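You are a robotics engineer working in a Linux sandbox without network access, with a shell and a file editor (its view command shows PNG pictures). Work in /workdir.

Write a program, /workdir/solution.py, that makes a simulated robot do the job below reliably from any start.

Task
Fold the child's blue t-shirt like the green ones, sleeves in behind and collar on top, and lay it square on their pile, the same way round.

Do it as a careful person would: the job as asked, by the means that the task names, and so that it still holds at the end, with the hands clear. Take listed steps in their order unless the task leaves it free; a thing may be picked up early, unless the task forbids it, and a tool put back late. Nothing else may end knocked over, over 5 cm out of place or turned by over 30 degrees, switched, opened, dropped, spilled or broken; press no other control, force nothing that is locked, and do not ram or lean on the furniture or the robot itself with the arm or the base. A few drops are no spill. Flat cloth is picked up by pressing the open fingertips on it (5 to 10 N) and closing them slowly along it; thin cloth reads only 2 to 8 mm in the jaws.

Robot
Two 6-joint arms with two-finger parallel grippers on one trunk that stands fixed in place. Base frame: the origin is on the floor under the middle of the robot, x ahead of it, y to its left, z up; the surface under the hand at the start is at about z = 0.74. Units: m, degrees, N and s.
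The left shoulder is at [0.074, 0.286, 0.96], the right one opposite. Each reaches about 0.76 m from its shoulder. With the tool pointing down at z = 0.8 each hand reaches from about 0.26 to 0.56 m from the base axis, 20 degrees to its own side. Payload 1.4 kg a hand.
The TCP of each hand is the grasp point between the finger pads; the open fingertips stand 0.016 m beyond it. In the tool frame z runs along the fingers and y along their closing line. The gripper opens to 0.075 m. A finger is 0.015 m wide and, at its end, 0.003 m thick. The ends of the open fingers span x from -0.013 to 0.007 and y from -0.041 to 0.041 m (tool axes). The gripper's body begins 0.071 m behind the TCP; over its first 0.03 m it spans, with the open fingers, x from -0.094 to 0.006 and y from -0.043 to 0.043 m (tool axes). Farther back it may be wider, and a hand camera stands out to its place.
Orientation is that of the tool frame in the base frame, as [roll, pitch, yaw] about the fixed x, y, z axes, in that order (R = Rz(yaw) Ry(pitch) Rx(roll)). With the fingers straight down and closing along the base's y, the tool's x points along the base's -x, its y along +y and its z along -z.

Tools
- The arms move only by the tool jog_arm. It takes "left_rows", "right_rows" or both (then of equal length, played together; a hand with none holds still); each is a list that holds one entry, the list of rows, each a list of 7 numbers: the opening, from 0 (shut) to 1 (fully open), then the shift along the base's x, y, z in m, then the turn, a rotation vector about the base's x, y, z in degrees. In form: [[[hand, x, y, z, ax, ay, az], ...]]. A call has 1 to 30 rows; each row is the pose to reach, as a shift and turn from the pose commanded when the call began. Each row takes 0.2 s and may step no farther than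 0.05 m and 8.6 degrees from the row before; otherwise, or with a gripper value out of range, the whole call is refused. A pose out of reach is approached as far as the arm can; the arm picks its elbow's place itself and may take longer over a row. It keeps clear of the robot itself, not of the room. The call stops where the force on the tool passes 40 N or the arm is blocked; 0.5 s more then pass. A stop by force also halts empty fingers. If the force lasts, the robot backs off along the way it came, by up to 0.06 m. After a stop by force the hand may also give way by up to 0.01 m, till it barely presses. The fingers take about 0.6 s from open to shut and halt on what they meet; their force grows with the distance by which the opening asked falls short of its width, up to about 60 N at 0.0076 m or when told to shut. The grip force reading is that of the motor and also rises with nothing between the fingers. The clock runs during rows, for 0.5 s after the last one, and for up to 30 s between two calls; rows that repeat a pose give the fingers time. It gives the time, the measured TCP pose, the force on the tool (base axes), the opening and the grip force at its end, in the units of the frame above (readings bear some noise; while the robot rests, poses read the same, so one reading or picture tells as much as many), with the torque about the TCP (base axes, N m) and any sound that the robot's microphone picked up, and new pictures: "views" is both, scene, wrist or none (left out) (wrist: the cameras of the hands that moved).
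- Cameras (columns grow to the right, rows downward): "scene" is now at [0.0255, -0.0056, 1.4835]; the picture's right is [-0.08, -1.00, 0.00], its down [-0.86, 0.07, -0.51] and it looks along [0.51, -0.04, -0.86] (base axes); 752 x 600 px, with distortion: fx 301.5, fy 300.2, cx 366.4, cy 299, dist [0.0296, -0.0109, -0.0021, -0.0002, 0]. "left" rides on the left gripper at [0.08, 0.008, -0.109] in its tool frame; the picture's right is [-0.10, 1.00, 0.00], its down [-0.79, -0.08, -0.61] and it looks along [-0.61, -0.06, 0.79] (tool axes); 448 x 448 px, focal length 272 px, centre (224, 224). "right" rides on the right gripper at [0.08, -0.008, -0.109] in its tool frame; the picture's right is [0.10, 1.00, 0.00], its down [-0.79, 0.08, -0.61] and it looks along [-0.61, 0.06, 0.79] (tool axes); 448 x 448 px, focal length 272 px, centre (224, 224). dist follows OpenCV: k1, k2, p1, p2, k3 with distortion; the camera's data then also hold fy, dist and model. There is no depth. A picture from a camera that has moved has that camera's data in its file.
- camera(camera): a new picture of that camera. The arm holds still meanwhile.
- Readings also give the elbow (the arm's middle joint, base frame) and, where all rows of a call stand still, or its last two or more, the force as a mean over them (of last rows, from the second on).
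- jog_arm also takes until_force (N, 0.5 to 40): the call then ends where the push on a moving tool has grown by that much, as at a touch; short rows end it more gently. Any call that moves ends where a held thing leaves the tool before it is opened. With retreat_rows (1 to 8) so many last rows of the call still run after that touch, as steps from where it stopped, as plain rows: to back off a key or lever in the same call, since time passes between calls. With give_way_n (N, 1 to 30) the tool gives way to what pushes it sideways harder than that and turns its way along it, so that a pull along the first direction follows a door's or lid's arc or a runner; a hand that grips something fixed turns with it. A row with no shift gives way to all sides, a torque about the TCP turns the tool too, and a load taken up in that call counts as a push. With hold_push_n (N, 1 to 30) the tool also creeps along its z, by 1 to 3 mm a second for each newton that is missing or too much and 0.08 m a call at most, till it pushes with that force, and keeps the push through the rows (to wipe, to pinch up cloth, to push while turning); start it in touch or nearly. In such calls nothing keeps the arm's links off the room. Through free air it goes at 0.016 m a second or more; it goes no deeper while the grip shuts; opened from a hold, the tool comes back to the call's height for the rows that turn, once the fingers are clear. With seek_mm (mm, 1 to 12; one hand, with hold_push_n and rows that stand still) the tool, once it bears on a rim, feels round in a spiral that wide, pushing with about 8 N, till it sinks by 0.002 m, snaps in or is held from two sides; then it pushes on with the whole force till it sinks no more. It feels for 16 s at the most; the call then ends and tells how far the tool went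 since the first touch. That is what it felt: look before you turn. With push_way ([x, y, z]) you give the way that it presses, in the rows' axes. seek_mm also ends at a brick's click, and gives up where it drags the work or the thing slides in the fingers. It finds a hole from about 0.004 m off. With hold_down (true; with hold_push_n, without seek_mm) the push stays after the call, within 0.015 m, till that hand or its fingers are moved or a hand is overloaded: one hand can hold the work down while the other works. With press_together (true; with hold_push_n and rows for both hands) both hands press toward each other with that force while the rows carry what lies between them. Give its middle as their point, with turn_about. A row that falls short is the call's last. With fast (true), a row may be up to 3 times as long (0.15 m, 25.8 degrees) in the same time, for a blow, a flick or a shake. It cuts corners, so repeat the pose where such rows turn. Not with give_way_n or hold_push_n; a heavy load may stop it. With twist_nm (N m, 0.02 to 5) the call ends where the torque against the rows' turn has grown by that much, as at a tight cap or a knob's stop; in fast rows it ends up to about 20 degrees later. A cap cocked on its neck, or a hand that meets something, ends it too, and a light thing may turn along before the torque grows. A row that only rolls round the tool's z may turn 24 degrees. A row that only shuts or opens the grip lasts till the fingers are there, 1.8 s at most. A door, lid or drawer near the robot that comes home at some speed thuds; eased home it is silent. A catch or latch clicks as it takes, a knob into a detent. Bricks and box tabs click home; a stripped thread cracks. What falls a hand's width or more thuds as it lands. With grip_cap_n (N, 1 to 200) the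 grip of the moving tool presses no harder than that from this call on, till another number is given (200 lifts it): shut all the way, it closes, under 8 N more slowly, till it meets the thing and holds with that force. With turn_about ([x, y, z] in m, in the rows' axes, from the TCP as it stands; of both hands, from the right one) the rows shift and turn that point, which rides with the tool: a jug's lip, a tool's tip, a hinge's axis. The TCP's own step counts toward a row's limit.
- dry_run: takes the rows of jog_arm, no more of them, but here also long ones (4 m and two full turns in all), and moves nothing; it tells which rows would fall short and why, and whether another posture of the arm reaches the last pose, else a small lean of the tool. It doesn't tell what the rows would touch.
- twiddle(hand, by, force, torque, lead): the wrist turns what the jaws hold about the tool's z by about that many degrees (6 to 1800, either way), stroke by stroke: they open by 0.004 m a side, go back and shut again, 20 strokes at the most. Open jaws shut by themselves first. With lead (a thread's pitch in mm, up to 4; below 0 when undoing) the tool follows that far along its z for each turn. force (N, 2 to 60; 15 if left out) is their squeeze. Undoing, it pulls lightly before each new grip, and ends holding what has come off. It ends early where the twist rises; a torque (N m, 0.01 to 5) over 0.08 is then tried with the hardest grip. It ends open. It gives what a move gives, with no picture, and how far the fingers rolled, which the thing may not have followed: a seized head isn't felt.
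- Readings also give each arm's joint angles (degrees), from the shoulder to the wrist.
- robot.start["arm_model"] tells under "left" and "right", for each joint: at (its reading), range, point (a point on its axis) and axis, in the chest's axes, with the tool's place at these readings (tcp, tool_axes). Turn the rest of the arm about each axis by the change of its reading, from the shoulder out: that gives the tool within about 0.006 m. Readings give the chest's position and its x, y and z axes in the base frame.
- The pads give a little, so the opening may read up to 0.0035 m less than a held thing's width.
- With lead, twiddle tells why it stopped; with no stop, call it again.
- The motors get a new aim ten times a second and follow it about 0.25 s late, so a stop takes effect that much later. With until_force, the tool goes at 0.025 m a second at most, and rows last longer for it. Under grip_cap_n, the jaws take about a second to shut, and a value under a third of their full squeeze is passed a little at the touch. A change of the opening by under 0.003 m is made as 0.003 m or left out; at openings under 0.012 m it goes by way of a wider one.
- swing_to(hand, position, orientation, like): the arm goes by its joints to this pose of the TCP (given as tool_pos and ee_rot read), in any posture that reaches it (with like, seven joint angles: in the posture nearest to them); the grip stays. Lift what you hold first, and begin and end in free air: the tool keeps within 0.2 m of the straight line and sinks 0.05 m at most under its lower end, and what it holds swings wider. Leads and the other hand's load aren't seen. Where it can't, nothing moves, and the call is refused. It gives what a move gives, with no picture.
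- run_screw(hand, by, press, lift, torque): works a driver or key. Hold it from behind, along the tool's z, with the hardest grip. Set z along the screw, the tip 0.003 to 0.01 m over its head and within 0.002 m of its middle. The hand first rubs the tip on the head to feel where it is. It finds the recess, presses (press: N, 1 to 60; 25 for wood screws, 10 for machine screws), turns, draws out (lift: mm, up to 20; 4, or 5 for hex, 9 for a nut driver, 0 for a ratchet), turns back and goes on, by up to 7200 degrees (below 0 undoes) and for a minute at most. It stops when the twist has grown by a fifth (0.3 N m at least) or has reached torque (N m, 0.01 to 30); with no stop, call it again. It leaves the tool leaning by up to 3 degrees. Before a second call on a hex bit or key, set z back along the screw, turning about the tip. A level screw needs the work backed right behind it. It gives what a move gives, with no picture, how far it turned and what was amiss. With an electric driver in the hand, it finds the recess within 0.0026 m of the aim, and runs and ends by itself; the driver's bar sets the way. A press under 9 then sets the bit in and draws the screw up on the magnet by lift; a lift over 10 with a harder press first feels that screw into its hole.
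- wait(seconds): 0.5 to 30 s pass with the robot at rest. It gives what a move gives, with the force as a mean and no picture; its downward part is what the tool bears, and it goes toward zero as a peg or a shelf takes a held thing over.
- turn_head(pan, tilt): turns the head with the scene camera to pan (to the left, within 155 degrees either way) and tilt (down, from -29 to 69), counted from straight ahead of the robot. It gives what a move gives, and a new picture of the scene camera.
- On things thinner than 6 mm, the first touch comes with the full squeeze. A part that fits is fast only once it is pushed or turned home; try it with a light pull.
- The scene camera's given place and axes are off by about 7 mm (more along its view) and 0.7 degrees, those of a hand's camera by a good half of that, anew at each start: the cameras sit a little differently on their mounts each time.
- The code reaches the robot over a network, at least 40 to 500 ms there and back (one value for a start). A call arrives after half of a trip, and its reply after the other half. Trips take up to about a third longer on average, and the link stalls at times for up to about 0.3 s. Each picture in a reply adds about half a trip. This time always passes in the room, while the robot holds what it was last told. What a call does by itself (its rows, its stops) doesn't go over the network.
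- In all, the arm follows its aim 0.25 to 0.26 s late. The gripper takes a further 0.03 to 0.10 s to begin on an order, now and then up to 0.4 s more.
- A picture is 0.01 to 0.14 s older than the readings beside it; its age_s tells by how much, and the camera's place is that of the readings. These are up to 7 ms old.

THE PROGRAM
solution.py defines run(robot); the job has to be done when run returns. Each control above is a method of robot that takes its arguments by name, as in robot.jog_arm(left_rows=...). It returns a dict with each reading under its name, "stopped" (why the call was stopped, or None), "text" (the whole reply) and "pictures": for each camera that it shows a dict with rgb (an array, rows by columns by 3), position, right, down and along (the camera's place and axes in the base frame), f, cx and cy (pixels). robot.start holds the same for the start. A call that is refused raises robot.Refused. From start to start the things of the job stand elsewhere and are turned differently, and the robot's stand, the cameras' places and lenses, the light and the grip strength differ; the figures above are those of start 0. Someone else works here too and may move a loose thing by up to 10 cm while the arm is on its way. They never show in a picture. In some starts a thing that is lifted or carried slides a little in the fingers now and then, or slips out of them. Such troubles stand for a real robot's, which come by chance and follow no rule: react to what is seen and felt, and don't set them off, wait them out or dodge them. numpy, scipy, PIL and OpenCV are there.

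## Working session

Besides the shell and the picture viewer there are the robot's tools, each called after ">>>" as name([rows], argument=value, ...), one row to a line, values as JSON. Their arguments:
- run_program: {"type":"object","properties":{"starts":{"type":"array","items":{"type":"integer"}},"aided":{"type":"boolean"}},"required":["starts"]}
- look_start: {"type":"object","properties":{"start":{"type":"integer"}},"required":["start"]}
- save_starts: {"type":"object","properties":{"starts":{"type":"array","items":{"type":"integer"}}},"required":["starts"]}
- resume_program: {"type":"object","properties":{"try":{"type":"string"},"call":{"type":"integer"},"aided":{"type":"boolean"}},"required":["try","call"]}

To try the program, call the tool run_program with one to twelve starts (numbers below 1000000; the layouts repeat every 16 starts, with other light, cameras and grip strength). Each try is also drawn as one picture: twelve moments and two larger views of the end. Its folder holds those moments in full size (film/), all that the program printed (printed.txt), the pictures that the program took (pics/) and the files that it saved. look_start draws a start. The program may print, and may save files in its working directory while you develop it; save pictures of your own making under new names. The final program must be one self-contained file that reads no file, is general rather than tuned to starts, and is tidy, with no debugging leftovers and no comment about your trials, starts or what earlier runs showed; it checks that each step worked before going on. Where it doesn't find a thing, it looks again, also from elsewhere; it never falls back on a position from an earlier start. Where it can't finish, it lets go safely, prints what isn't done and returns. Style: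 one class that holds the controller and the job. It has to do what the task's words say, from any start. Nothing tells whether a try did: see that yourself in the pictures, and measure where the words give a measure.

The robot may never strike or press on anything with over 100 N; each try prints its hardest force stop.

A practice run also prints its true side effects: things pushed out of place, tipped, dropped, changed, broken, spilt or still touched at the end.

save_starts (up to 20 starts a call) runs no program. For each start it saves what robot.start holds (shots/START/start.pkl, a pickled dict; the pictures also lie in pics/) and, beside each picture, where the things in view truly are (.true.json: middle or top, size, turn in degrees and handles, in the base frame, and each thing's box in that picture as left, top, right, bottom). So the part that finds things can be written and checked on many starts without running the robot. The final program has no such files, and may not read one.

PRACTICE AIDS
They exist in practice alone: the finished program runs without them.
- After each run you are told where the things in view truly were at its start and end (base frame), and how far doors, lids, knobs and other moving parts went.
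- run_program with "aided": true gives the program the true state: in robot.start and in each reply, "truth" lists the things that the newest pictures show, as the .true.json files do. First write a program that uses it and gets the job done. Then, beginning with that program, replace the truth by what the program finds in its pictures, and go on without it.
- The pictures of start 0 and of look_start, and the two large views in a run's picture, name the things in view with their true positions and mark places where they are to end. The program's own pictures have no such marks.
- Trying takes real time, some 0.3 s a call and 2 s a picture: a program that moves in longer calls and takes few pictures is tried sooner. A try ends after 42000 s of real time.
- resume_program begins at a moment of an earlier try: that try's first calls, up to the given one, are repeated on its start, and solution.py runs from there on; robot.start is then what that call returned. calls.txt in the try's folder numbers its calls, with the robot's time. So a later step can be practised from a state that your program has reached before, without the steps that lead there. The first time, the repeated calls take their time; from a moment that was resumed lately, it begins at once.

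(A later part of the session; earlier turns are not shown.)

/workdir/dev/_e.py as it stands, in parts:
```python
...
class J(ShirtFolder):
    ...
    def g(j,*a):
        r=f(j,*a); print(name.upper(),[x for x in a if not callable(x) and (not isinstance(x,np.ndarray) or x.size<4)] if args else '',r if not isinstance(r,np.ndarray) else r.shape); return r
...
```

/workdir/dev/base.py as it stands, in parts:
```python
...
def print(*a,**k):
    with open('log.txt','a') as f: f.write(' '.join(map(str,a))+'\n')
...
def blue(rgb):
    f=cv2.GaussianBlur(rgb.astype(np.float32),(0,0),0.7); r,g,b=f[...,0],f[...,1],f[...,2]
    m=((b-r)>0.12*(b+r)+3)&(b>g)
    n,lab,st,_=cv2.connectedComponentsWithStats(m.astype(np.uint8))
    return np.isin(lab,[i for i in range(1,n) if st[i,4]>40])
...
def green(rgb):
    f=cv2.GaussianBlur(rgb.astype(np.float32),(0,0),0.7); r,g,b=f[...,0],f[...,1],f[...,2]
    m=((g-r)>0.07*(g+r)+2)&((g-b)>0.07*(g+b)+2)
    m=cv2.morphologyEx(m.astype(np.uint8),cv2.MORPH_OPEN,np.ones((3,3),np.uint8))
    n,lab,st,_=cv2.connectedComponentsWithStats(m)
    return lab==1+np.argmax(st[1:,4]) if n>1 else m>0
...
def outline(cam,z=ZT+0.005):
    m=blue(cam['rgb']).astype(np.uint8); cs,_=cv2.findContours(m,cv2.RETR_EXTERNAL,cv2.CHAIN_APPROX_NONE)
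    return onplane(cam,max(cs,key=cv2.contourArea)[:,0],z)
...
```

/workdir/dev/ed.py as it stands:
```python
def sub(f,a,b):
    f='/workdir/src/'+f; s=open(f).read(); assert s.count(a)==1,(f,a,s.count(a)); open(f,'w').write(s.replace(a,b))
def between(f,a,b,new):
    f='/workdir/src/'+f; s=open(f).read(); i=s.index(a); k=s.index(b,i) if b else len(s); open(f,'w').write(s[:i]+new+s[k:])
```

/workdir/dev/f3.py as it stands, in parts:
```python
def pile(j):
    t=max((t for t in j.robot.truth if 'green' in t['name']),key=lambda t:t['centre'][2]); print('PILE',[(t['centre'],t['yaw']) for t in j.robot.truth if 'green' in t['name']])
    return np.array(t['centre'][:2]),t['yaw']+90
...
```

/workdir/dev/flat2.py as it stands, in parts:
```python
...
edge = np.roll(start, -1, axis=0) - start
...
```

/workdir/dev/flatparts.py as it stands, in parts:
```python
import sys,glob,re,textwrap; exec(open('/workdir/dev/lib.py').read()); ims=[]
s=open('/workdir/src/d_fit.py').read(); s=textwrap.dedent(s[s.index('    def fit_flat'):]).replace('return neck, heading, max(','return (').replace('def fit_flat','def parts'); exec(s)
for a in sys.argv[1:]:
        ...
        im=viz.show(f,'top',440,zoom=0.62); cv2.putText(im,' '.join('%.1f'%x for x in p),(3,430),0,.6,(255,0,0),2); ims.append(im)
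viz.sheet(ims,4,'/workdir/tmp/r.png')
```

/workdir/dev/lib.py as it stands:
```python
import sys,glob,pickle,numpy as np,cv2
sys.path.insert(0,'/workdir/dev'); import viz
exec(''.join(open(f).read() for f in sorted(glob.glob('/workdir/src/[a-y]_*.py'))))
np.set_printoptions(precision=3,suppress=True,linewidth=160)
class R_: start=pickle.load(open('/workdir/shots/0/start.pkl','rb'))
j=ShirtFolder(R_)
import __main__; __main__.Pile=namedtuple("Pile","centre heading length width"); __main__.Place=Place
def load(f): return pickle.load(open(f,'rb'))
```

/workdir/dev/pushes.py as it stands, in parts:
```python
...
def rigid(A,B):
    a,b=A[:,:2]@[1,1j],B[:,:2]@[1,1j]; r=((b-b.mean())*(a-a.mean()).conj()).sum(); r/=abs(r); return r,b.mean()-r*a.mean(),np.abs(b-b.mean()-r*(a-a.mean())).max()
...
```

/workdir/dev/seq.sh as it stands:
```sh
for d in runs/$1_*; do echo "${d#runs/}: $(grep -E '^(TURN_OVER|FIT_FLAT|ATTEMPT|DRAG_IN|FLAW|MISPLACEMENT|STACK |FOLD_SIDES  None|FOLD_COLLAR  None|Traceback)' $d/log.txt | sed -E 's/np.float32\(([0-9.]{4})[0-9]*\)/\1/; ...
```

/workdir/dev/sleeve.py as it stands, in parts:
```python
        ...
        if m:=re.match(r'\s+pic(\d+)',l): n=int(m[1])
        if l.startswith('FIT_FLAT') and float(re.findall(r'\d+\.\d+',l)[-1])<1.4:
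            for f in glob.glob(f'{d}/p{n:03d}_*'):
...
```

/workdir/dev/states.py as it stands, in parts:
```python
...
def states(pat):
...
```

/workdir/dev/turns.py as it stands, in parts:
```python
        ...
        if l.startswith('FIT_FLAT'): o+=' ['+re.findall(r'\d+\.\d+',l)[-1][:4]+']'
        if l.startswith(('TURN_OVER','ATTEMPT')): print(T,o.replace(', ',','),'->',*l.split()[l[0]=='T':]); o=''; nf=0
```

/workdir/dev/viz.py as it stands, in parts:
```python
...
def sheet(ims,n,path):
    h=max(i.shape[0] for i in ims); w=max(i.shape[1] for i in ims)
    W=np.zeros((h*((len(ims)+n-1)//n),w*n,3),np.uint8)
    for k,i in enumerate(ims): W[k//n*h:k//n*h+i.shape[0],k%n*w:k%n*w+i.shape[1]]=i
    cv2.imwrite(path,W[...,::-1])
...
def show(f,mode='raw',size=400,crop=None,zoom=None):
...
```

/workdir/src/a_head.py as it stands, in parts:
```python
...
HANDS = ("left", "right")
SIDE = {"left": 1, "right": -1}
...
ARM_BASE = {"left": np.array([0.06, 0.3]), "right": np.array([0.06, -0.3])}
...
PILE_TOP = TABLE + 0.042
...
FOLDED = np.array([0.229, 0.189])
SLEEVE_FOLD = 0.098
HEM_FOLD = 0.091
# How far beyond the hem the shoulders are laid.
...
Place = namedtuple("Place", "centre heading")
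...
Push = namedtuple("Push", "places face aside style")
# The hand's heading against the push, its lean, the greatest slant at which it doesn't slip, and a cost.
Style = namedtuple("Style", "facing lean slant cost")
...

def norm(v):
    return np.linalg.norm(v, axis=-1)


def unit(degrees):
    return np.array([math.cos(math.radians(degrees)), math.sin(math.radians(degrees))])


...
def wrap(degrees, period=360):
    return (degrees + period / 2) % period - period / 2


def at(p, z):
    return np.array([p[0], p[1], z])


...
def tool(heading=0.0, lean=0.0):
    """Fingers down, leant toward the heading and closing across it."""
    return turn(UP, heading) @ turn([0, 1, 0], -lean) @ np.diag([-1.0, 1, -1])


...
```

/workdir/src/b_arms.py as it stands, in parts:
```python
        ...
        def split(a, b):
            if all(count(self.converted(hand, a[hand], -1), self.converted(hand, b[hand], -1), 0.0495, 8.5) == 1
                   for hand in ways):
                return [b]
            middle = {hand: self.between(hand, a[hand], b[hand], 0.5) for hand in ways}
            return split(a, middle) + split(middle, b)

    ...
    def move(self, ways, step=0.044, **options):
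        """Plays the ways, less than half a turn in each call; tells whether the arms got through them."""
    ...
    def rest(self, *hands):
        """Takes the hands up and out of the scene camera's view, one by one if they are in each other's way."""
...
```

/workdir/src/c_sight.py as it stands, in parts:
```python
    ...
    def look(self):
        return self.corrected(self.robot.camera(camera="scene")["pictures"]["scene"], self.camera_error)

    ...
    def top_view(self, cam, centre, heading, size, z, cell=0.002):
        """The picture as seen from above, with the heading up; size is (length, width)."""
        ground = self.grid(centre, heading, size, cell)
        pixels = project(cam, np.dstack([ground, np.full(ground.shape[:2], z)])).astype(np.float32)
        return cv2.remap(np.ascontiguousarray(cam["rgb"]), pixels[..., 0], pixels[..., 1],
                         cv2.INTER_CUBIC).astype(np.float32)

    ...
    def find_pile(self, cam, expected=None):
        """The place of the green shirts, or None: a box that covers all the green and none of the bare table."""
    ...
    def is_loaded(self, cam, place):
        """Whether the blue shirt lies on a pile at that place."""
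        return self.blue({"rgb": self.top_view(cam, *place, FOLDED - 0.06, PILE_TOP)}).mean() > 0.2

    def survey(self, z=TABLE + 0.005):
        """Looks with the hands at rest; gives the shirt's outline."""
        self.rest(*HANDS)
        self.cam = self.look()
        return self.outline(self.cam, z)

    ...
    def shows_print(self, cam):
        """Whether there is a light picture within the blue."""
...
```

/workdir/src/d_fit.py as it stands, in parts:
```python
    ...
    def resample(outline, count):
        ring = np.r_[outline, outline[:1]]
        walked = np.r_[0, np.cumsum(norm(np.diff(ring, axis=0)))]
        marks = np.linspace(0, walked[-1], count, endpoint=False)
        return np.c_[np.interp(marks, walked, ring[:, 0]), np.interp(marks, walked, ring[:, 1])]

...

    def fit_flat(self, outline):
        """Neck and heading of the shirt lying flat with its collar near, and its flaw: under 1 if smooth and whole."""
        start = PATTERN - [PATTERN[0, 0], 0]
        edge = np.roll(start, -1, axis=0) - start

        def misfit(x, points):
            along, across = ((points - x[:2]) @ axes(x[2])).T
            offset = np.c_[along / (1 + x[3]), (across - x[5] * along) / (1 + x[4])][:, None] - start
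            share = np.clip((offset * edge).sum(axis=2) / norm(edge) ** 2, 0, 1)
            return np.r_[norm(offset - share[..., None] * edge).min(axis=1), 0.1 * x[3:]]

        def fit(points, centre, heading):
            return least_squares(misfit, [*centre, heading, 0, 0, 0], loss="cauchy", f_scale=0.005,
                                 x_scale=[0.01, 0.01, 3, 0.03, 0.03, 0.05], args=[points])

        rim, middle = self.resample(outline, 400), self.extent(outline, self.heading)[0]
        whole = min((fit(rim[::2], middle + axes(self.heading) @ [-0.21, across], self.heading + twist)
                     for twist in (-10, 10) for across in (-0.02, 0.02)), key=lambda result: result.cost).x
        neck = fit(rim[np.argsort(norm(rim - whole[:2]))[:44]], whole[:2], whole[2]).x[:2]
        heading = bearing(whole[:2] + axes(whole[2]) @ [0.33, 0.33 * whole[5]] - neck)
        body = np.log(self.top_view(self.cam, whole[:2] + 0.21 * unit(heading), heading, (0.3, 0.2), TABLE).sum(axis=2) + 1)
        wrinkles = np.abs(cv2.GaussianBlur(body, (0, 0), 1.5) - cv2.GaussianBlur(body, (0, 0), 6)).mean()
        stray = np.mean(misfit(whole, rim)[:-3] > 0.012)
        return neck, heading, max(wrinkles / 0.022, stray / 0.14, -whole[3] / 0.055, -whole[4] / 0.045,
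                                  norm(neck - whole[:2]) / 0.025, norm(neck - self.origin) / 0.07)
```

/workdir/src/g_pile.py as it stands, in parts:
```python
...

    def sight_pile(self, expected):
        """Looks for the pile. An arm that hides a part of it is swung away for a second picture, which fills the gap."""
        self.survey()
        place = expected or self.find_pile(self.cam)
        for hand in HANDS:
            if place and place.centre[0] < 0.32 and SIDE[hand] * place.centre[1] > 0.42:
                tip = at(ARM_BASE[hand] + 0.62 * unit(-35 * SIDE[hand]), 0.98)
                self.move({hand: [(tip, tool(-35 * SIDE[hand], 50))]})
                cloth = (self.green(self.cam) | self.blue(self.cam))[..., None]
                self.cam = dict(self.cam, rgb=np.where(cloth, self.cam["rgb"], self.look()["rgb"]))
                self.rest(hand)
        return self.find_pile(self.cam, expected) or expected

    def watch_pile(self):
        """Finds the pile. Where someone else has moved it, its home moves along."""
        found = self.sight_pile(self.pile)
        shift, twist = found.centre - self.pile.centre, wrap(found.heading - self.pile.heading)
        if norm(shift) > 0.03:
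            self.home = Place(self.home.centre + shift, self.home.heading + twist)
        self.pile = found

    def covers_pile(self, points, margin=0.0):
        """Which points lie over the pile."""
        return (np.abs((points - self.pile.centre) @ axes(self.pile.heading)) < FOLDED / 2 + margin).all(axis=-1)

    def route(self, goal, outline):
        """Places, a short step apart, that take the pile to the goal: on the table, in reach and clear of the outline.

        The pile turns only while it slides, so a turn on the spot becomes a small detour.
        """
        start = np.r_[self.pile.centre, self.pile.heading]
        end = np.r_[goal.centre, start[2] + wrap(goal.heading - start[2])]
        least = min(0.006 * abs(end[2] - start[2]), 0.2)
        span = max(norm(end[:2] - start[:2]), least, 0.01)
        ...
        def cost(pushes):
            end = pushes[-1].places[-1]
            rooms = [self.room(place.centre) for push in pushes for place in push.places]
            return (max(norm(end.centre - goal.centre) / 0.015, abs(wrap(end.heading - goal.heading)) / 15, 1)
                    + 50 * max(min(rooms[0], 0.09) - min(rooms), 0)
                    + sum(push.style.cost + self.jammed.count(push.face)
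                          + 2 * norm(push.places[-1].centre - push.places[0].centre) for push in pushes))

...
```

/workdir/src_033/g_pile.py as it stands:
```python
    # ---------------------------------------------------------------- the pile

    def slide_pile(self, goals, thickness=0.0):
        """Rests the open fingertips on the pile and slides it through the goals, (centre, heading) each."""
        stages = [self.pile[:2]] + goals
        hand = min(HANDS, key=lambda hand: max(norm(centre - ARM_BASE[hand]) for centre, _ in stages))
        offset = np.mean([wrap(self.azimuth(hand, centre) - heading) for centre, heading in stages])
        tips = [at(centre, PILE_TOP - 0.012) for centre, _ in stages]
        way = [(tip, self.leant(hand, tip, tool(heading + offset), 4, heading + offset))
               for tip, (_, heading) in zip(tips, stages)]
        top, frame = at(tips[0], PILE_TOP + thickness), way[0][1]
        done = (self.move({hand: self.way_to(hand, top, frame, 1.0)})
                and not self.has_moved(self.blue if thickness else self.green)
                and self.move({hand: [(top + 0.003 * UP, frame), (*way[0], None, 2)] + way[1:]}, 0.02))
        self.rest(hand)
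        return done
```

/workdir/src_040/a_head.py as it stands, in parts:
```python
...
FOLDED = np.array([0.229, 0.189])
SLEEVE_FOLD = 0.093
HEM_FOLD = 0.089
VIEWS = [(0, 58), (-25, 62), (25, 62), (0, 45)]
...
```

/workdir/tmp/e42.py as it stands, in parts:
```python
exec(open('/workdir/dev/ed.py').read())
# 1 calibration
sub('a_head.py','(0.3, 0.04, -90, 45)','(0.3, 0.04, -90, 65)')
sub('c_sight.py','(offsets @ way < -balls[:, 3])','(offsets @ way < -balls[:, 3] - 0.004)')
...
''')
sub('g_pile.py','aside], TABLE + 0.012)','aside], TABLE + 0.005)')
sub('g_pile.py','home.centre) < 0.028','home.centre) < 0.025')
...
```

```bash
cd /workdir && cat dev/chk6.py; cat dev/x1.py; ls dev; ls runs/052_start*/ -d; ls runs/042_start*/ -d
```

```text
"""kinematic check of every motion with made-up outlines"""
import sys,time; sys.path.insert(0,'/workdir/dev'); from lib import *; import mock
PILES=[(0.497,-0.509),(0.137,-0.625),(0.497,-0.482),(0.537,-0.32),(0.49,-0.297),(0.67,-0.06),(0.505,-0.413),(0.48,-0.357),(0.503,-0.494),(0.462,-0.37),(0.451,-0.463),(0.421,-0.469),(0.536,-0.441),(0.538,-0.224),(0.424,-0.464),(0.498,-0.471)]
H=[-76,-134,-81,-96,-93,-16,-108,-86,-92,-86,-85,-88,-117,-66,-77,-72]
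class S(ShirtFolder):
    O=None; top=False
    def has_moved(s,c): return False
    def find_pile(s,c,e=None): return e
    def outline(s,c,z=0): return s.O
    def plan_hold(s,a,b): return super().plan_hold(s.O if s.real else np.array([[0.1,-.5],[.9,-.5],[.9,.5],[.1,.5]]),a,b)
    def is_loaded(s,c,p): return s.top
    def move(s,ways,step=0.044,**k):
        rows=s.rows(ways,step); c=min(s.clearance(r) for r in rows); sl=min(s.slack(h,*r[h][:2]) for r in rows for h in r)
        if c<0 or sl<-1: print('   BAD',[sys._getframe(k).f_code.co_name for k in(1,2,3)],round(c,3),round(sl),[(h,v[0].round(2)) for h,v in min(rows,key=s.clearance if c<0 else lambda r:min(s.slack(h,*r[h][:2]) for h in r)).items()])
        return super().move(ways,step)
    def slide_pile(s,*a): r=super().slide_pile(*a); print('   slide',a[1:],r and (r.centre,round(r.heading))); return r
    def push_pile(s,*a): t=time.time(); r=super().push_pile(*a); print('   push',r and (r.centre,round(r.heading)),round(time.time()-t,1)); return r
mock.base.slack=lambda *a:0
for lay in map(int,sys.argv[1:]):
    pic=load([f for f in sorted(glob.glob('/workdir/runs/03[3459]_*/p001*')) if int(f.split('start')[1][:2])%16==lay][-1])
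    r=mock.Robot(0,lambda s,c:pic); s=S(r); s.O=j.outline(pic); s.survey(); s.table=j.find_table(pic,s.O.mean(axis=0)); s.choose_workplace()
    s.home=s.pile=Place(np.array(PILES[lay]),H[lay]+90.); print('LAYOUT',lay,s.origin,s.heading); print(' park',s.park_pile()); s.survey()
    K=viz.keys(pic); s.real=True
    if lay in(1,5):
      for (hem, pair), way in itertools.product(s.holds_to_try(s.O,False)[:3], (1, -1)):
        pair=sorted(pair, key=lambda corner: -way * corner[0][1]); print('   hold',round(hem,2),pair[0][0],pair[1][0],bool(s.plan_hold(*pair)))
      print('   hem',K[:2])
    s.real=False
    def hang(gap):
        s.move({h:[(*w[0],0.0)] for h,w in s.both([(s.front+[0.08,0],HANG,90,gap)]).items()})
    for gap in(0.45,0.28): hang(gap); print(' lay',gap); s.lay_away(gap); print('   rehold',bool(s.plan_hold(*[(s.released[h]+0.02*unit(s.heading+45*SIDE[h]),s.heading+45*SIDE[h]) for h in HANDS])))
    hang(0.28); print(' turned'); s.lay_turned(0.28); R=s.released; sd=-1 if lay==1 else 1
    print('   swap',R,bool(s.plan_hold(*[(R[OTHER[h]]+0.012*unit(o),o) for h in HANDS for o in[-45*sd if R[OTHER[h]][0]>0.5 else -135*sd]])))
    s.O=s.resample(np.array([s.spot(*p) for p in (PATTERN-[PATTERN[0,0],0])*[0.985,1.02]]),400)
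    for side,sl in itertools.product((1,-1),(False,True)):
        p,q=s.flap(s.O,s.origin,s.heading,side,sl); print(' flap',p,q,s.fold_over(s.spot(*p),s.spot(*q),s.heading,0 if sl else 0.015),[(h,(v-s.origin)@axes(s.heading)) for h,v in s.released.items() if norm(v-s.spot(*q))<0.07][-1:]); s.survey()
    s.O=s.resample(np.array([s.spot(*p) for p in ((0,0.05),(0.022,0.094),(0.42,0.094),(0.42,-0.094),(0.022,-0.094),(0,-0.05))]),400); print(' collar',s.fold_collar(s.O,0)); s.survey()
    s.O=s.resample(np.array([s.spot(*p) for p in ((0.19,0.094),(0.41,0.094),(0.41,-0.094),(0.19,-0.094))]),400); print(' stack',s.stack(s.heading))
    s.top=True; print(' return',s.return_pile(),s.home,round(r.st['t']))
def run(robot):
    j=begin(robot,J)
    try:
        j.prepare(); print('PARK',j.park_pile())
        for _ in range(2):
            O=j.survey(); c=O.mean(axis=0); q=j.spot(0.25,0.4)
            if norm(c-q)<0.12: break
            h='left'; fr=j.leant(h,at(c,0.76),tool(j.azimuth(h,c)))
            j.pinch({h:(at(c,0.755),fr)},0.7,3); j.move({h:[(at(c,0.92),fr),(at(q,0.9),tool(20)),(at(q,0.8),tool(20))]}); j.let_go({h:np.zeros(2)},0.8)
        for z,step,opt in [(0.005,0.022,{}),(0.012,0.022,{}),(0.005,0.044,dict(until_force=30)),(0.008,0.022,{}),(0.008,0.012,{})]:
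            j.fetch_pile(Place(j.spot(0.35),0),0.22)
            goal=Place(j.pile.centre+axes(j.pile.heading)@[0.12,-0.38],j.pile.heading-8)
            push=j.plan_push(j.pile,goal,PUSH_STYLES[0]); w=j.pushing_way(*push)
            if not w: print('NOWAY'); continue
            hand,over,poses=w; poses=[(at(t,TABLE+z),f) for t,f in poses]
            j.move({hand:over}); j.move({hand:poses[:-1]},step,**opt); j.move({hand:[poses[-1],(poses[-1][0]+0.09*UP,poses[-1][1])]})
            e=push.places[-1]; j.pile=j.sight_pile(e); print('RESULT',z,step,np.round(1000*(j.pile.centre-e.centre)),round(j.pile.heading-e.heading),'aside',push.aside)
        j.rest(*HANDS)
    except Exception: print(traceback.format_exc())
_e.py
after.py
base.py
cal1.py
cal2.py
cal3.py
cal4.py
cal5.py
cal6.py
cal7.py
cal8.py
cal9.py
chk.py
chk2.py
chk3.py
chk4.py
chk5.py
chk6.py
contact.py
devtools.py
drift.py
e1.py
e10.py
e11.py
e12.py
e13.py
e14.py
e15.py
e16.py
e2.py
e3.py
e4.py
e5.py
e6.py
e7.py
e8.py
e9.py
ed.py
end.py
f1.py
f2.py
f3.py
f4.py
f5.py
f6.py
f7.py
f8.py
fit1.py
fl.py
flat.py
flat2.py
flatparts.py
g0.py
g1.py
g2.py
g3.py
hangs.py
hdr.py
kin.py
laid.py
lanes.py
len.py
lib.py
mk.py
mk2.py
mock.py
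neat.py
off.py
ov.py
parts.py
pf.py
pile4.py
pile5.py
pile6.py
pile7.py
pileset.py
pm.py
pr.py
pr2.py
pr3.py
pushes.py
pushes2.py
seq.sh
sh.py
size.py
sleeve.py
states.py
strip.py
swap.py
t1.py
t2.py
tab.py
tr.py
tuck.py
tuck2.py
turns.py
u1.py
u2.py
u3.py
u4.py
u5.py
u6.py
u7.py
u8.py
u9.py
u9f.py
v1.py
v2.py
v3.py
v4.py
viz.py
vp.py
vp2.py
w1.py
w1gen.py
w2.py
w2.sh
w3.py
w_exp.py
x1.py
runs/052_start118/
runs/052_start121/
runs/052_start123/
runs/052_start124/
runs/052_start125/
runs/052_start126/
runs/052_start127/
runs/052_start129/
runs/052_start131/
runs/052_start133/
runs/052_start145/
runs/052_start149/
runs/042_start80/
runs/042_start81/
runs/042_start82/
runs/042_start83/
runs/042_start84/
runs/042_start85/
runs/042_start86/
runs/042_start88/
runs/042_start89/
runs/042_start93/
runs/042_start94/
runs/042_start95/
```

```bash
cd /workdir && cat > /tmp/e.py <<'EOF'
exec(open('/workdir/dev/ed.py').read())
sub('a_head.py','SLEEVE_FOLD = 0.098\nHEM_FOLD = 0.091','SLEEVE_FOLD = 0.093\nHEM_FOLD = 0.087')
between('a_head.py',"# The hand's heading against the push","\n\ndef norm",'''# The hand's heading against the push, its lean, and a cost.
Style = namedtuple("Style", "facing lean cost")
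PUSH_STYLES = (Style(180, -10, 0.3), Style(0, 47, 0.9))
# The greatest slant of a push at which the fingertips don't slip along the pile's edge.
SLANT = 4
''')
between('g_pile.py','    def sight_pile','    def watch_pile','''    def sight_pile(self, expected):
        """Looks for the pile. An arm that hides a part of it is swung away for a second picture, which fills the gap."""
        before = self.cam
        self.survey()
        place = expected or self.find_pile(self.cam)
        for hand in HANDS:
            if place and place.centre[0] < 0.32 and SIDE[hand] * place.centre[1] > 0.42:
                tip = at(ARM_BASE[hand] + 0.62 * unit(-35 * SIDE[hand]), 0.98)
                self.move({hand: [(tip, tool(-35 * SIDE[hand], 50))]})
                cloth = (self.green(self.cam) | self.blue(self.cam))[..., None]
                self.cam = dict(self.cam, rgb=np.where(cloth, self.cam["rgb"], self.look()["rgb"]))
                self.rest(hand)
        if expected and self.is_loaded(before, self.pile):
            expected = self.followed(before, expected)
        return self.find_pile(self.cam, expected) or expected

    def followed(self, before, expected):
        """Where the loaded pile has gone since an earlier picture, to judge by the shirt that rides on it."""
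        def patch(cam, place):
            return self.blue({"rgb": self.top_view(cam, *place, FOLDED + 0.06, PILE_TOP + 0.018, 0.004)})

        def mismatch(place):
            return np.mean(patch(self.cam, place) ^ known) + abs(place.heading - expected.heading) / 3000

        if (outline := self.outline(self.cam, PILE_TOP + 0.018)) is None:
            return expected
        known, best = patch(before, self.pile), Place(self.resample(outline, 100).mean(axis=0), expected.heading)
        for shift, twists in ((0.015, range(-90, 91, 10)), (0.008, (-5, 0, 5)), (0.004, (-3, 0, 3)), (0.002, (-1, 0, 1))):
            best = min((Place(best.centre + [x, y], best.heading + twist)
                        for x, y in itertools.product((-shift, 0, shift), repeat=2) for twist in twists), key=mismatch)
        return best

''')
EOF
python /tmp/e.py
cat > dev/follow.py <<'EOF'
import sys,glob,re,ast,time; exec(open('/workdir/dev/lib.py').read())
exec(open('/workdir/dev/pushes.py').read().split('for run in')[0].split('\n',2)[2])
for run in sys.argv[1:]:
  for d in sorted(glob.glob(f'/workdir/runs/{run}_*')):
    pics=[]; pend=None; cur=None
    for l in open(d+'/log.txt'):
        if m:=re.match(r'\s+pic(\d+) truth (\[\[.*?\]\]) \S+ \S+ (.*)',l): pics.append((int(m[1]),np.array(ast.literal_eval(m[2])),ast.literal_eval(m[3])))
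        elif l.startswith('STACK'): cur=None
        elif l.startswith('PUSH_PILE') and len(place(l))==2: pend=(place(l)[1],len(pics))
        elif l.startswith('SIGHT_PILE'):
            def cam(a,b):
                C=[load(f) for n,_,_ in pics[a:b] for f in glob.glob(f'{d}/p{n:03d}_*')]
                if not C: return None
                c=C[0]
                for e in C[1:]: c=dict(c,rgb=np.where((j.green(c)|j.blue(c))[...,None],c['rgb'],e['rgb']))
                return c
            if pend:
                exp,k=pend; pend=None
                if cur is None: cur=(Place(*seen),cam(k-1,k)); K0=pics[k-1][1]; P0=seen
                j.pile,before=cur; j.cam=cam(k,len(pics))
                if before is None or j.cam is None: continue
                t=time.time(); f=j.followed(before,Place(*exp)); g=j.find_pile(j.cam,f) or f; t=time.time()-t
                r,tt,res=rigid(K0,pics[-1][1]); e=r*complex(*P0[0])+tt; h=P0[1]+np.degrees(np.angle(r)); G=pics[-1][2]
                E=lambda p,e,h: np.round([(p[0][0]-e.real)*1e3,(p[0][1]-e.imag)*1e3,wrap(p[1]-h)]).astype(int)
                print(d[-12:],pics[-1][0],np.round([e.real,e.imag],2),'exp',E(exp,e,h),'old',E(place(l)[0],e,h),'follow',E(f,e,h),'green',E(g,e,h),'res',round(res*1e3),'| vs green truth',[E(p,complex(*G[0][0]),G[0][1]) for p in(f,g)] if G else '',round(t,1))
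                cur=(g,j.cam)
            seen=place(l)[0] if place(l) else None
EOF
python dev/follow.py 042 046 052
```

```text
/042_start80 61 [ 0.52 -0.5 ] exp [-23  -9  -8] old [  1 -10  -5] follow [-5  2  4] green [-6 -2 -5] res 1 | vs green truth [array([ 6, -2,  7]), array([ 5, -5, -1])] 0.2
/042_start82 59 [ 0.5  -0.48] exp [-4 -7 -5] old [  2 -17  -1] follow [-3 -4  1] green [-5 -9 -2] res 1 | vs green truth [array([ 8, -4,  2]), array([ 7, -9, -1])] 0.2
/042_start83 59 [ 0.51 -0.31] exp [ 29 -14  -8] old [  2 -10  -4] follow [-3 -2  0] green [-5 -9 -3] res 1 | vs green truth [array([-1, -1,  4]), array([-2, -9,  1])] 0.2
/042_start83 61 [ 0.51 -0.31] exp [ 29 -12 -10] old [  2 -10  -3] follow [-4 -9 -3] green [-5 -9 -3] res 1 | vs green truth [array([-1, -8,  1]), array([-2, -9,  1])] 0.2
/042_start83 63 [ 0.51 -0.31] exp [ 29 -11 -10] old [  3 -10  -4] follow [-4 -9 -3] green [-4 -9 -3] res 1 | vs green truth [array([-1, -8,  1]), array([-2, -8,  1])] 0.2
/042_start83 65 [ 0.51 -0.31] exp [ 29 -11 -10] old [  2 -10  -4] follow [-4 -9 -3] green [-4 -9 -4] res 1 | vs green truth [array([-1, -8,  1]), array([-2, -9,  1])] 0.2
/042_start83 67 [ 0.51 -0.31] exp [ 29 -11 -10] old [  3 -11  -4] follow [-4 -9 -3] green [-4 -9 -3] res 1 | vs green truth [array([-1, -8,  1]), array([-2, -9,  1])] 0.2
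/042_start83 69 [ 0.51 -0.31] exp [ 29 -12 -10] old [  2 -11  -4] follow [-4 -9 -3] green [-4 -9 -3] res 1 | vs green truth [array([-2, -8,  1]), array([-2, -9,  1])] 0.2
/042_start83 71 [ 0.51 -0.31] exp [ 29 -11 -10] old [  2 -10  -4] follow [-4 -9 -3] green [-5 -9 -3] res 1 | vs green truth [array([-1, -8,  1]), array([-2, -8,  1])] 0.2
/042_start83 73 [ 0.51 -0.31] exp [ 29 -11 -10] old [  2 -11  -4] follow [-4 -9 -3] green [-5 -9 -3] res 1 | vs green truth [array([-1, -8,  1]), array([-2, -9,  1])] 0.2
/042_start83 76 [ 0.51 -0.31] exp [ 29 -10 -10] old [  2 -11  -4] follow [-4 -9 -3] green [-4 -9 -4] res 1 | vs green truth [array([-1, -8,  2]), array([-2, -9,  1])] 0.2
/042_start83 78 [ 0.51 -0.31] exp [ 29 -11 -10] old [  3 -10  -4] follow [-4 -9 -4] green [-4 -9 -3] res 1 | vs green truth [array([-1, -8,  0]), array([-2, -8,  1])] 0.2
/042_start83 80 [ 0.51 -0.31] exp [ 29 -11 -10] old [  2 -11  -4] follow [-4 -9 -3] green [-4 -9 -3] res 1 | vs green truth [array([-2, -8,  1]), array([-2, -9,  1])] 0.2
/042_start83 82 [ 0.51 -0.31] exp [ 29 -11 -10] old [  2 -11  -4] follow [-3 -9 -3] green [-4 -9 -3] res 1 | vs green truth [array([-1, -8,  1]), array([-2, -8,  1])] 0.2
/042_start83 84 [ 0.51 -0.31] exp [ 29 -11 -10] old [  2 -11  -4] follow [-4 -9 -3] green [-4 -9 -3] res 1 | vs green truth [array([-2, -8,  1]), array([-2, -9,  1])] 0.2
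/042_start83 86 [ 0.51 -0.31] exp [ 29 -11 -10] old [  2 -11  -4] follow [-4 -9 -3] green [-4 -9 -3] res 1 | vs green truth [array([-1, -8,  1]), array([-2, -9,  1])] 0.2
/042_start83 88 [ 0.51 -0.31] exp [ 29 -11 -10] old [  2 -11  -4] follow [-3 -9 -3] green [-5 -9 -3] res 1 | vs green truth [array([-1, -9,  1]), array([-2, -8,  1])] 0.2
/042_start83 90 [ 0.51 -0.31] exp [ 29 -11 -10] old [  2 -11  -4] follow [-4 -9 -3] green [-4 -9 -4] res 1 | vs green truth [array([-1, -8,  1]), array([-2, -9,  1])] 0.2
/042_start84 62 [ 0.49 -0.29] exp [ 5 -3 -3] old [ 4 -5 -1] follow [-1  1  1] green [-1 -2 -1] res 1 | vs green truth  0.2
/042_start86 57 [ 0.5 -0.4] exp [15 -6 -2] old [ 4 -9  1] follow [1 2 0] green [-2 -5  1] res 1 | vs green truth [array([7, 3, 1]), array([ 3, -4,  2])] 0.2
/042_start88 57 [ 0.51 -0.5 ] exp [ 1 -2 -4] old [  3 -13  -2] follow [-1 -3  2] green [-4 -7 -2] res 1 | vs green truth [array([ 9, -7,  3]), array([  6, -11,  -1])] 0.2
/042_start89 104 [ 0.47 -0.38] exp [-13  -6  -2] old [ -3 -17   1] follow [-5 -7  1] green [ -8 -16  -2] res 1 | vs green truth [array([15, -3,  1]), array([ 12, -13,  -3])] 0.2
/042_start93 134 [ 0.51 -0.22] exp [25 -4  2] old [10 -8  6] follow [3 2 3] green [ 6 -6  4] res 1 | vs green truth  0.2
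/042_start93 136 [ 0.54 -0.2 ] exp [  7 -17   3] old [ 10 -10   6] follow [ 7 -6  5] green [ 5 -8  5] res 1 | vs green truth  0.2
/042_start94 79 [ 0.45 -0.48] exp [-29   1  -8] old [-10  -6  -4] follow [-11   2   2] green [-15   2  -4] res 1 | vs green truth [array([ -1, -18,   3]), array([ -5, -19,  -3])] 0.2
/042_start95 57 [ 0.51 -0.48] exp [-8 -8 -5] old [ -1 -20  -1] follow [-2 -9  1] green [ -6 -13  -2] res 1 | vs green truth [array([ 12, -10,   2]), array([  9, -14,  -1])] 0.2
052_start118 181 [ 0.44 -0.2 ] exp [24 -2 -4] old [ 0  5 -5] follow [ 1  2 -1] green [ 1  6 -6] res 1 | vs green truth  0.2
052_start118 183 [ 0.55 -0.3 ] exp [  9   7 -15] old [ 5 17 -2] follow [ 1  8 -6] green [ 5 17 -2] res 1 | vs green truth  0.2
052_start118 185 [ 0.68 -0.41] exp [-5  2 -3] old [-9 20  0] follow [ 1 22 -1] green [-9 20  0] res 1 | vs green truth  0.2
052_start121 58 [0.37 0.38] exp [ 6  5 -2] old [ 5 11  1] follow [ 3 -2 -2] green [ 5 11  1] res 0 | vs green truth [array([ 6, -3, -4]), array([ 7, 10,  0])] 0.2
052_start121 94 [ 0.38 -0.38] exp [77 -1 20] old [-188   19   19] follow [-6 -3  0] green [ -8 -10   4] res 1 | vs green truth [array([-3, -6,  1]), array([ -6, -13,   4])] 0.2
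052_start121 97 [ 0.5 -0.3] exp [-30 188  79] old [ 14   0 -87] follow [-8 -9  0] green [  2 -12   3] res 2 | vs green truth [array([-11,  -6,   1]), array([  0, -10,   3])] 0.2
052_start121 99 [ 0.56 -0.22] exp [ -9 -26 -85] old [  3 -21 -87] follow [  0 -16   3] green [ -1 -11   2] res 2 | vs green truth  0.2
052_start121 173 [ 0.4  -0.34] exp [149 -43  32] old [ -12    3 -180] follow [-2 -6  1] green [-2 -4  0] res 3 | vs green truth [array([ -7, -18,   6]), array([ -8, -16,   5])] 0.2
052_start121 176 [ 0.33 -0.43] exp [  21  -28 -179] old [-14   4 179] follow [ -36   25 -179] green [-14   5 179] res 3 | vs green truth [array([ -44,   13, -174]), array([ -22,   -7, -176])] 0.2
052_start125 148 [ 0.46 -0.26] exp [80 46  2] old [ 6 -1 -1] follow [4 4 2] green [ 6 -2 -1] res 0 | vs green truth  0.2
052_start125 150 [ 0.43 -0.2 ] exp [17 23 -5] old [13 -3 -3] follow [ 9 -1 -2] green [14 -3 -3] res 1 | vs green truth  0.2
052_start125 152 [ 0.45 -0.18] exp [ 12 -10  -1] old [14 -3 -3] follow [14 -3 -3] green [14 -3 -3] res 1 | vs green truth  0.2
052_start125 154 [ 0.51 -0.24] exp [35 20 -1] old [ 8 -2  2] follow [ 9 -5 -3] green [ 8 -2  2] res 1 | vs green truth  0.2
052_start125 156 [ 0.54 -0.26] exp [13  3  1] old [ 8 -1  2] follow [ 8 -2  2] green [ 8 -1  2] res 1 | vs green truth  0.2
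052_start125 158 [ 0.52 -0.23] exp [ 4 10 -1] old [ 8 -5  2] follow [ 5 -3  2] green [ 8 -5  2] res 1 | vs green truth  0.2
052_start125 160 [ 0.51 -0.22] exp [ 3 12  0] old [ 7 -7  1] follow [ 7 -6  2] green [ 7 -7  1] res 1 | vs green truth  0.2
052_start126 85 [ 0.37 -0.39] exp [-8 -1  0] old [ -8 -11  -2] follow [-8 -6  1] green [ -8 -11  -2] res 1 | vs green truth [array([ -7, -10,   1]), array([ -7, -15,  -3])] 0.2
052_start126 133 [ 0.45 -0.47] exp [-38  -6  -1] old [-7 -8 -2] follow [-11  -3   1] green [-8 -8 -2] res 1 | vs green truth [array([-8, -8,  2]), array([ -5, -13,  -1])] 0.2
052_start126 135 [ 0.43 -0.47] exp [-10 -10   3] old [-4 -8 -3] follow [-7 -8 -2] green [-4 -8 -3] res 1 | vs green truth [array([ -5, -13,  -1]), array([ -2, -13,  -2])] 0.2
052_start127 80 [ 0.4  -0.39] exp [-22  -2  -4] old [-4 -6 -4] follow [-6  2  1] green [-4 -6 -4] res 1 | vs green truth [array([ 1, -4,  3]), array([  3, -12,  -1])] 0.2
052_start131 167 [ 0.46 -0.25] exp [13  5 -7] old [ -2 -12  -3] follow [-1  0 -1] green [ -2 -12  -3] res 1 | vs green truth [array([-1,  3,  1]), array([-2, -9, -1])] 0.2
052_start131 171 [ 0.5  -0.25] exp [ 18 -12  -2] old [-9 -2  0] follow [-13 -14  -4] green [-9 -3  0] res 2 | vs green truth  0.2
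052_start131 173 [ 0.51 -0.22] exp [-12  -6  -3] old [-8 -8  0] follow [-9 -4  1] green [-8 -7  0] res 1 | vs green truth  0.2
052_start131 177 [ 0.51 -0.27] exp [-2 -5 -2] old [ -8 -14  -1] follow [-7 -7  1] green [ -8 -14  -1] res 1 | vs green truth  0.2
```

```bash
cd /workdir && grep -H "STOP" runs/04[26]_*/log.txt runs/05[23]_*/log.txt | cut -c1-220 | head -50; cat runs/052_start133/printed.txt | head -20; ls runs/052_start133 | grep -v pkl
```

```text
runs/042_start83/log.txt:push_pile<g t=372.5 w=2992 STOP=stopped in row 7 (right hand): the force on the tool passed its limit at 58 N (the readings are from after the stop); the commanded pose is now the measured one |r
runs/042_start83/log.txt:push_pile<g t=384.0 w=3012 STOP=stopped in row 7 (right hand): the force on the tool passed its limit at 62 N (the readings are from after the stop); the commanded pose is now the measured one |r
runs/042_start83/log.txt:push_pile<g t=395.6 w=3024 STOP=stopped in row 6 (right hand): the force on the tool passed its limit at 49 N (the readings are from after the stop); the commanded pose is now the measured one |r
runs/042_start83/log.txt:push_pile<g t=407.4 w=3045 STOP=stopped in row 7 (right hand): the force on the tool passed its limit at 58 N (the readings are from after the stop); the commanded pose is now the measured one |r
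runs/042_start83/log.txt:push_pile<g t=419.1 w=3066 STOP=stopped in row 6 (right hand): the force on the tool passed its limit at 40 N (the readings are from after the stop); the commanded pose is now the measured one |r
runs/042_start83/log.txt:push_pile<g t=430.7 w=3078 STOP=stopped in row 6 (right hand): the force on the tool passed its limit at 45 N (the readings are from after the stop); the commanded pose is now the measured one |r
runs/042_start83/log.txt:push_pile<g t=442.4 w=3090 STOP=stopped in row 6 (right hand): the force on the tool passed its limit at 43 N (the readings are from after the stop); the commanded pose is now the measured one |r
runs/042_start83/log.txt:push_pile<g t=455.1 w=3104 STOP=stopped in row 6 (right hand): the force on the tool passed its limit at 40 N (the readings are from after the stop); the commanded pose is now the measured one |r
runs/042_start83/log.txt:push_pile<g t=466.6 w=3116 STOP=stopped in row 7 (right hand): the force on the tool passed its limit at 60 N (the readings are from after the stop); the commanded pose is now the measured one |r
runs/042_start83/log.txt:push_pile<g t=478.4 w=3128 STOP=stopped in row 6 (right hand): the force on the tool passed its limit at 50 N (the readings are from after the stop); the commanded pose is now the measured one |r
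runs/042_start83/log.txt:push_pile<g t=489.7 w=3140 STOP=stopped in row 6 (right hand): the force on the tool passed its limit at 40 N (the readings are from after the stop); the commanded pose is now the measured one |r
runs/042_start83/log.txt:push_pile<g t=501.6 w=3162 STOP=stopped in row 7 (right hand): the force on the tool passed its limit at 64 N (the readings are from after the stop); the commanded pose is now the measured one |r
runs/042_start83/log.txt:push_pile<g t=513.2 w=3182 STOP=stopped in row 6 (right hand): the force on the tool passed its limit at 50 N (the readings are from after the stop); the commanded pose is now the measured one |r
runs/042_start83/log.txt:push_pile<g t=524.5 w=3193 STOP=stopped in row 6 (right hand): the force on the tool passed its limit at 40 N (the readings are from after the stop); the commanded pose is now the measured one |r
runs/042_start83/log.txt:push_pile<g t=536.5 w=3209 STOP=stopped in row 7 (right hand): the force on the tool passed its limit at 57 N (the readings are from after the stop); the commanded pose is now the measured one |r
runs/052_start133/log.txt:pinch<hang t=205.9 w=489 STOP=stopped in row 3 (right hand): the force on the tool passed its limit at 40 N (the readings are from after the stop); the commanded pose is now the measured one |l 
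runs/052_start149/log.txt:push_pile<g t=1252.6 w=10413 STOP=stopped in row 15 (left hand): the force on the tool passed its limit at 82 N (the readings are from after the stop); the commanded pose is now the measured one
calls.txt
film.png
log.txt
printed.txt
solution.py
```

```bash
cd /workdir && grep -n -B8 -A6 "limit at 82" runs/052_start149/log.txt | cut -c1-420; grep -n -B3 -A3 "t=372.5" runs/042_start83/log.txt | cut -c1-400; grep -l "75 N" runs/*/log.txt runs/*/calls.txt
```

```text
561-DRAW_ON  True
562-   pic176 truth [[0.427, 0.247, 0.795], [0.395, 0.213, 0.796], [0.345, 0.272, 0.789], [0.383, 0.372, 0.768], [0.424, 0.231, 0.8]] 0.27 0.82 [([0.356, 0.271], -23.0), ([0.356, 0.276], -26.0)]
563-STACK  True
564-MISPLACEMENT  1.0004680352451747
565-FLAW  0.7565109161164818
566-   pic177 truth [[0.427, 0.247, 0.795], [0.395, 0.213, 0.796], [0.345, 0.272, 0.789], [0.383, 0.372, 0.768], [0.424, 0.231, 0.8]] 0.27 0.82 [([0.356, 0.271], -23.0), ([0.356, 0.276], -26.0)]
567-SIGHT_PILE  Place(centre=([0.359, 0.279]), heading=-22.939)
568-push_pile<g t=1238.0 w=10275 |l [0.351 0.429 0.821] e[-1  1 -1] F[2 1 0] w74.8
569:push_pile<g t=1252.6 w=10413 STOP=stopped in row 15 (left hand): the force on the tool passed its limit at 82 N (the readings are from after the stop); the commanded pose is now the measured one |l [0.29  0.177 0.748] e[-2 16 -4] F[ 0  1 -2] w74.8
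570-     > stops so far: 1, the hardest at 82 N
571-push_pile<g t=1254.5 w=10415 |l [0.277 0.204 0.837] e[-2  0 -1] F[ 0 -1 -5] w74.8
572-     > stops so far: 1, the hardest at 82 N
573-PUSH_PILE [Place(centre=([ 0.668, -0.051]), heading=73.407)] Place(centre=([0.39 , 0.094]), heading=22.368)
574-rest<sight_pile t=1257.4 w=10417 |l [0.201 0.548 0.979] e[ 1 -2 -1] F[-1 -2 -2] w74.8
575-     > stops so far: 1, the hardest at 82 N
143-   pic59 truth [[0.554, -0.297, 0.787], [0.557, -0.316, 0.798], [0.521, -0.37, 0.793], [0.538, -0.347, 0.805], [0.609, -0.295, 0.783]] 0.26 0.817 [([0.507, -0.312], 0.0)]
144-SIGHT_PILE  Place(centre=([ 0.511, -0.321]), heading=-0.073)
145-push_pile<g t=369.7 w=2978 |r [ 0.359 -0.277  0.819] e[1 0 4] F[ 1 -1  4] w75.1
146:push_pile<g t=372.5 w=2992 STOP=stopped in row 7 (right hand): the force on the tool passed its limit at 58 N (the readings are from after the stop); the commanded pose is now the measured one |r [ 0.362 -0.276  0.748] e[-33 -13 -87] F[ 0 -1  3] w75.1
147-     > stops so far: 1, the hardest at 58 N
148-PUSH_PILE [Place(centre=([ 0.538, -0.325]), heading=-7.285)] Place(centre=([ 0.538, -0.323]), heading=-5.843)
149-rest<sight_pile t=376.0 w=3003 |r [ 0.199 -0.548  0.977] e[-1  2 -3] F[-2  3 -2] w75.1
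runs/043_start21/log.txt
```

```bash
cd /workdir && cat > dev/routes.py <<'EOF'
"""routes.py RUNS: parts of fit_flat for each lay, with its route"""
import sys,glob,re,textwrap; exec(open('/workdir/dev/lib.py').read()); ims={'A':[],'B':[],'-':[]}; out={'A':[],'B':[],'-':[]}
s=open('/workdir/src_052/d_fit.py').read(); s=textwrap.dedent(s[s.index('    def fit_flat'):]).replace('return neck, heading, max(','return neck,heading,(').replace('def fit_flat','def parts'); exec(s)
for run in sys.argv[2:]:
  for d in sorted(glob.glob(f'/workdir/runs/{run}_*')):
    L=open(d+'/log.txt').read().split('\n'); states=[None,None]; before=None
    for i,l in enumerate(L):
        if m:=re.match(r'\s+pic(\d+)',l): n=int(m[1])
        if l.startswith('   plan') and 'True' in l: before=n
        if l.startswith('TURN_OVER'): states.append(l.split()[1])
        if l.startswith('FIT_FLAT'):
            f=glob.glob(f'{d}/p{n:03d}_*'); g=glob.glob(f'{d}/p{before:03d}_*')
            if not f or not g: continue
            r='A' if states[-2]=='turned' else 'B' if j.shows_print(load(g[0])) else '-'
            if r not in sys.argv[1]: continue
            c=j.cam=load(f[0]); j.origin=c['origin']; j.heading=-78*c['origin'][1]; O=j.outline(c); neck,h,p=parts(j,O); ac=(O-neck)@unit(h+90)
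            res=[]
            for k in L[i+1:]:
                if k.startswith(('TURN_OVER','ATTEMPT')): break
                if k.startswith(('FLAW','MISPL')): res.append(k[0]+k.split()[1][:4])
                if k.startswith(('FOLD_SIDES  None','FOLD_COLLAR  None')): res.append(k[5:10])
            out[r].append(f"{d.split('/')[-1].replace('start','')}_{n} {r} {np.round(p,1)} sl {ac.max():.3f} {-ac.min():.3f} {' '.join(res)}")
            im=viz.show(f[0],'top',360,zoom=0.62); cv2.putText(im,' '.join('%.1f'%x for x in p),(3,350),0,.5,(255,0,0),2); ims[r].append(im)
for r in out: print('\n'.join(out[r]))
viz.sheet(sum(ims.values(),[])[:30],5,'/workdir/tmp/r.png')
EOF
python dev/routes.py B 040 042 046 052
```

```text
042_85_44 B [ 1.4  1.3 -0.1  2.2  0.4  0.3] sl 0.177 0.238 
042_85_121 B [1.2 0.7 0.1 1.8 1.  0. ] sl 0.193 0.235 
042_85_128 B [1.  0.9 0.5 1.3 0.9 0.1] sl 0.208 0.233 
042_89_67 B [1.5 1.5 0.7 0.  0.2 0.2] sl 0.190 0.190 
042_94_54 B [0.8 1.1 0.2 1.  0.6 0.3] sl 0.184 0.199 F0.95 F0.53
046_101_42 B [0.9 1.2 0.3 2.1 0.2 0.2] sl 0.177 0.211 
052_126_105 B [1.1 1.1 0.1 2.2 1.9 0.1] sl 0.153 0.243 
```

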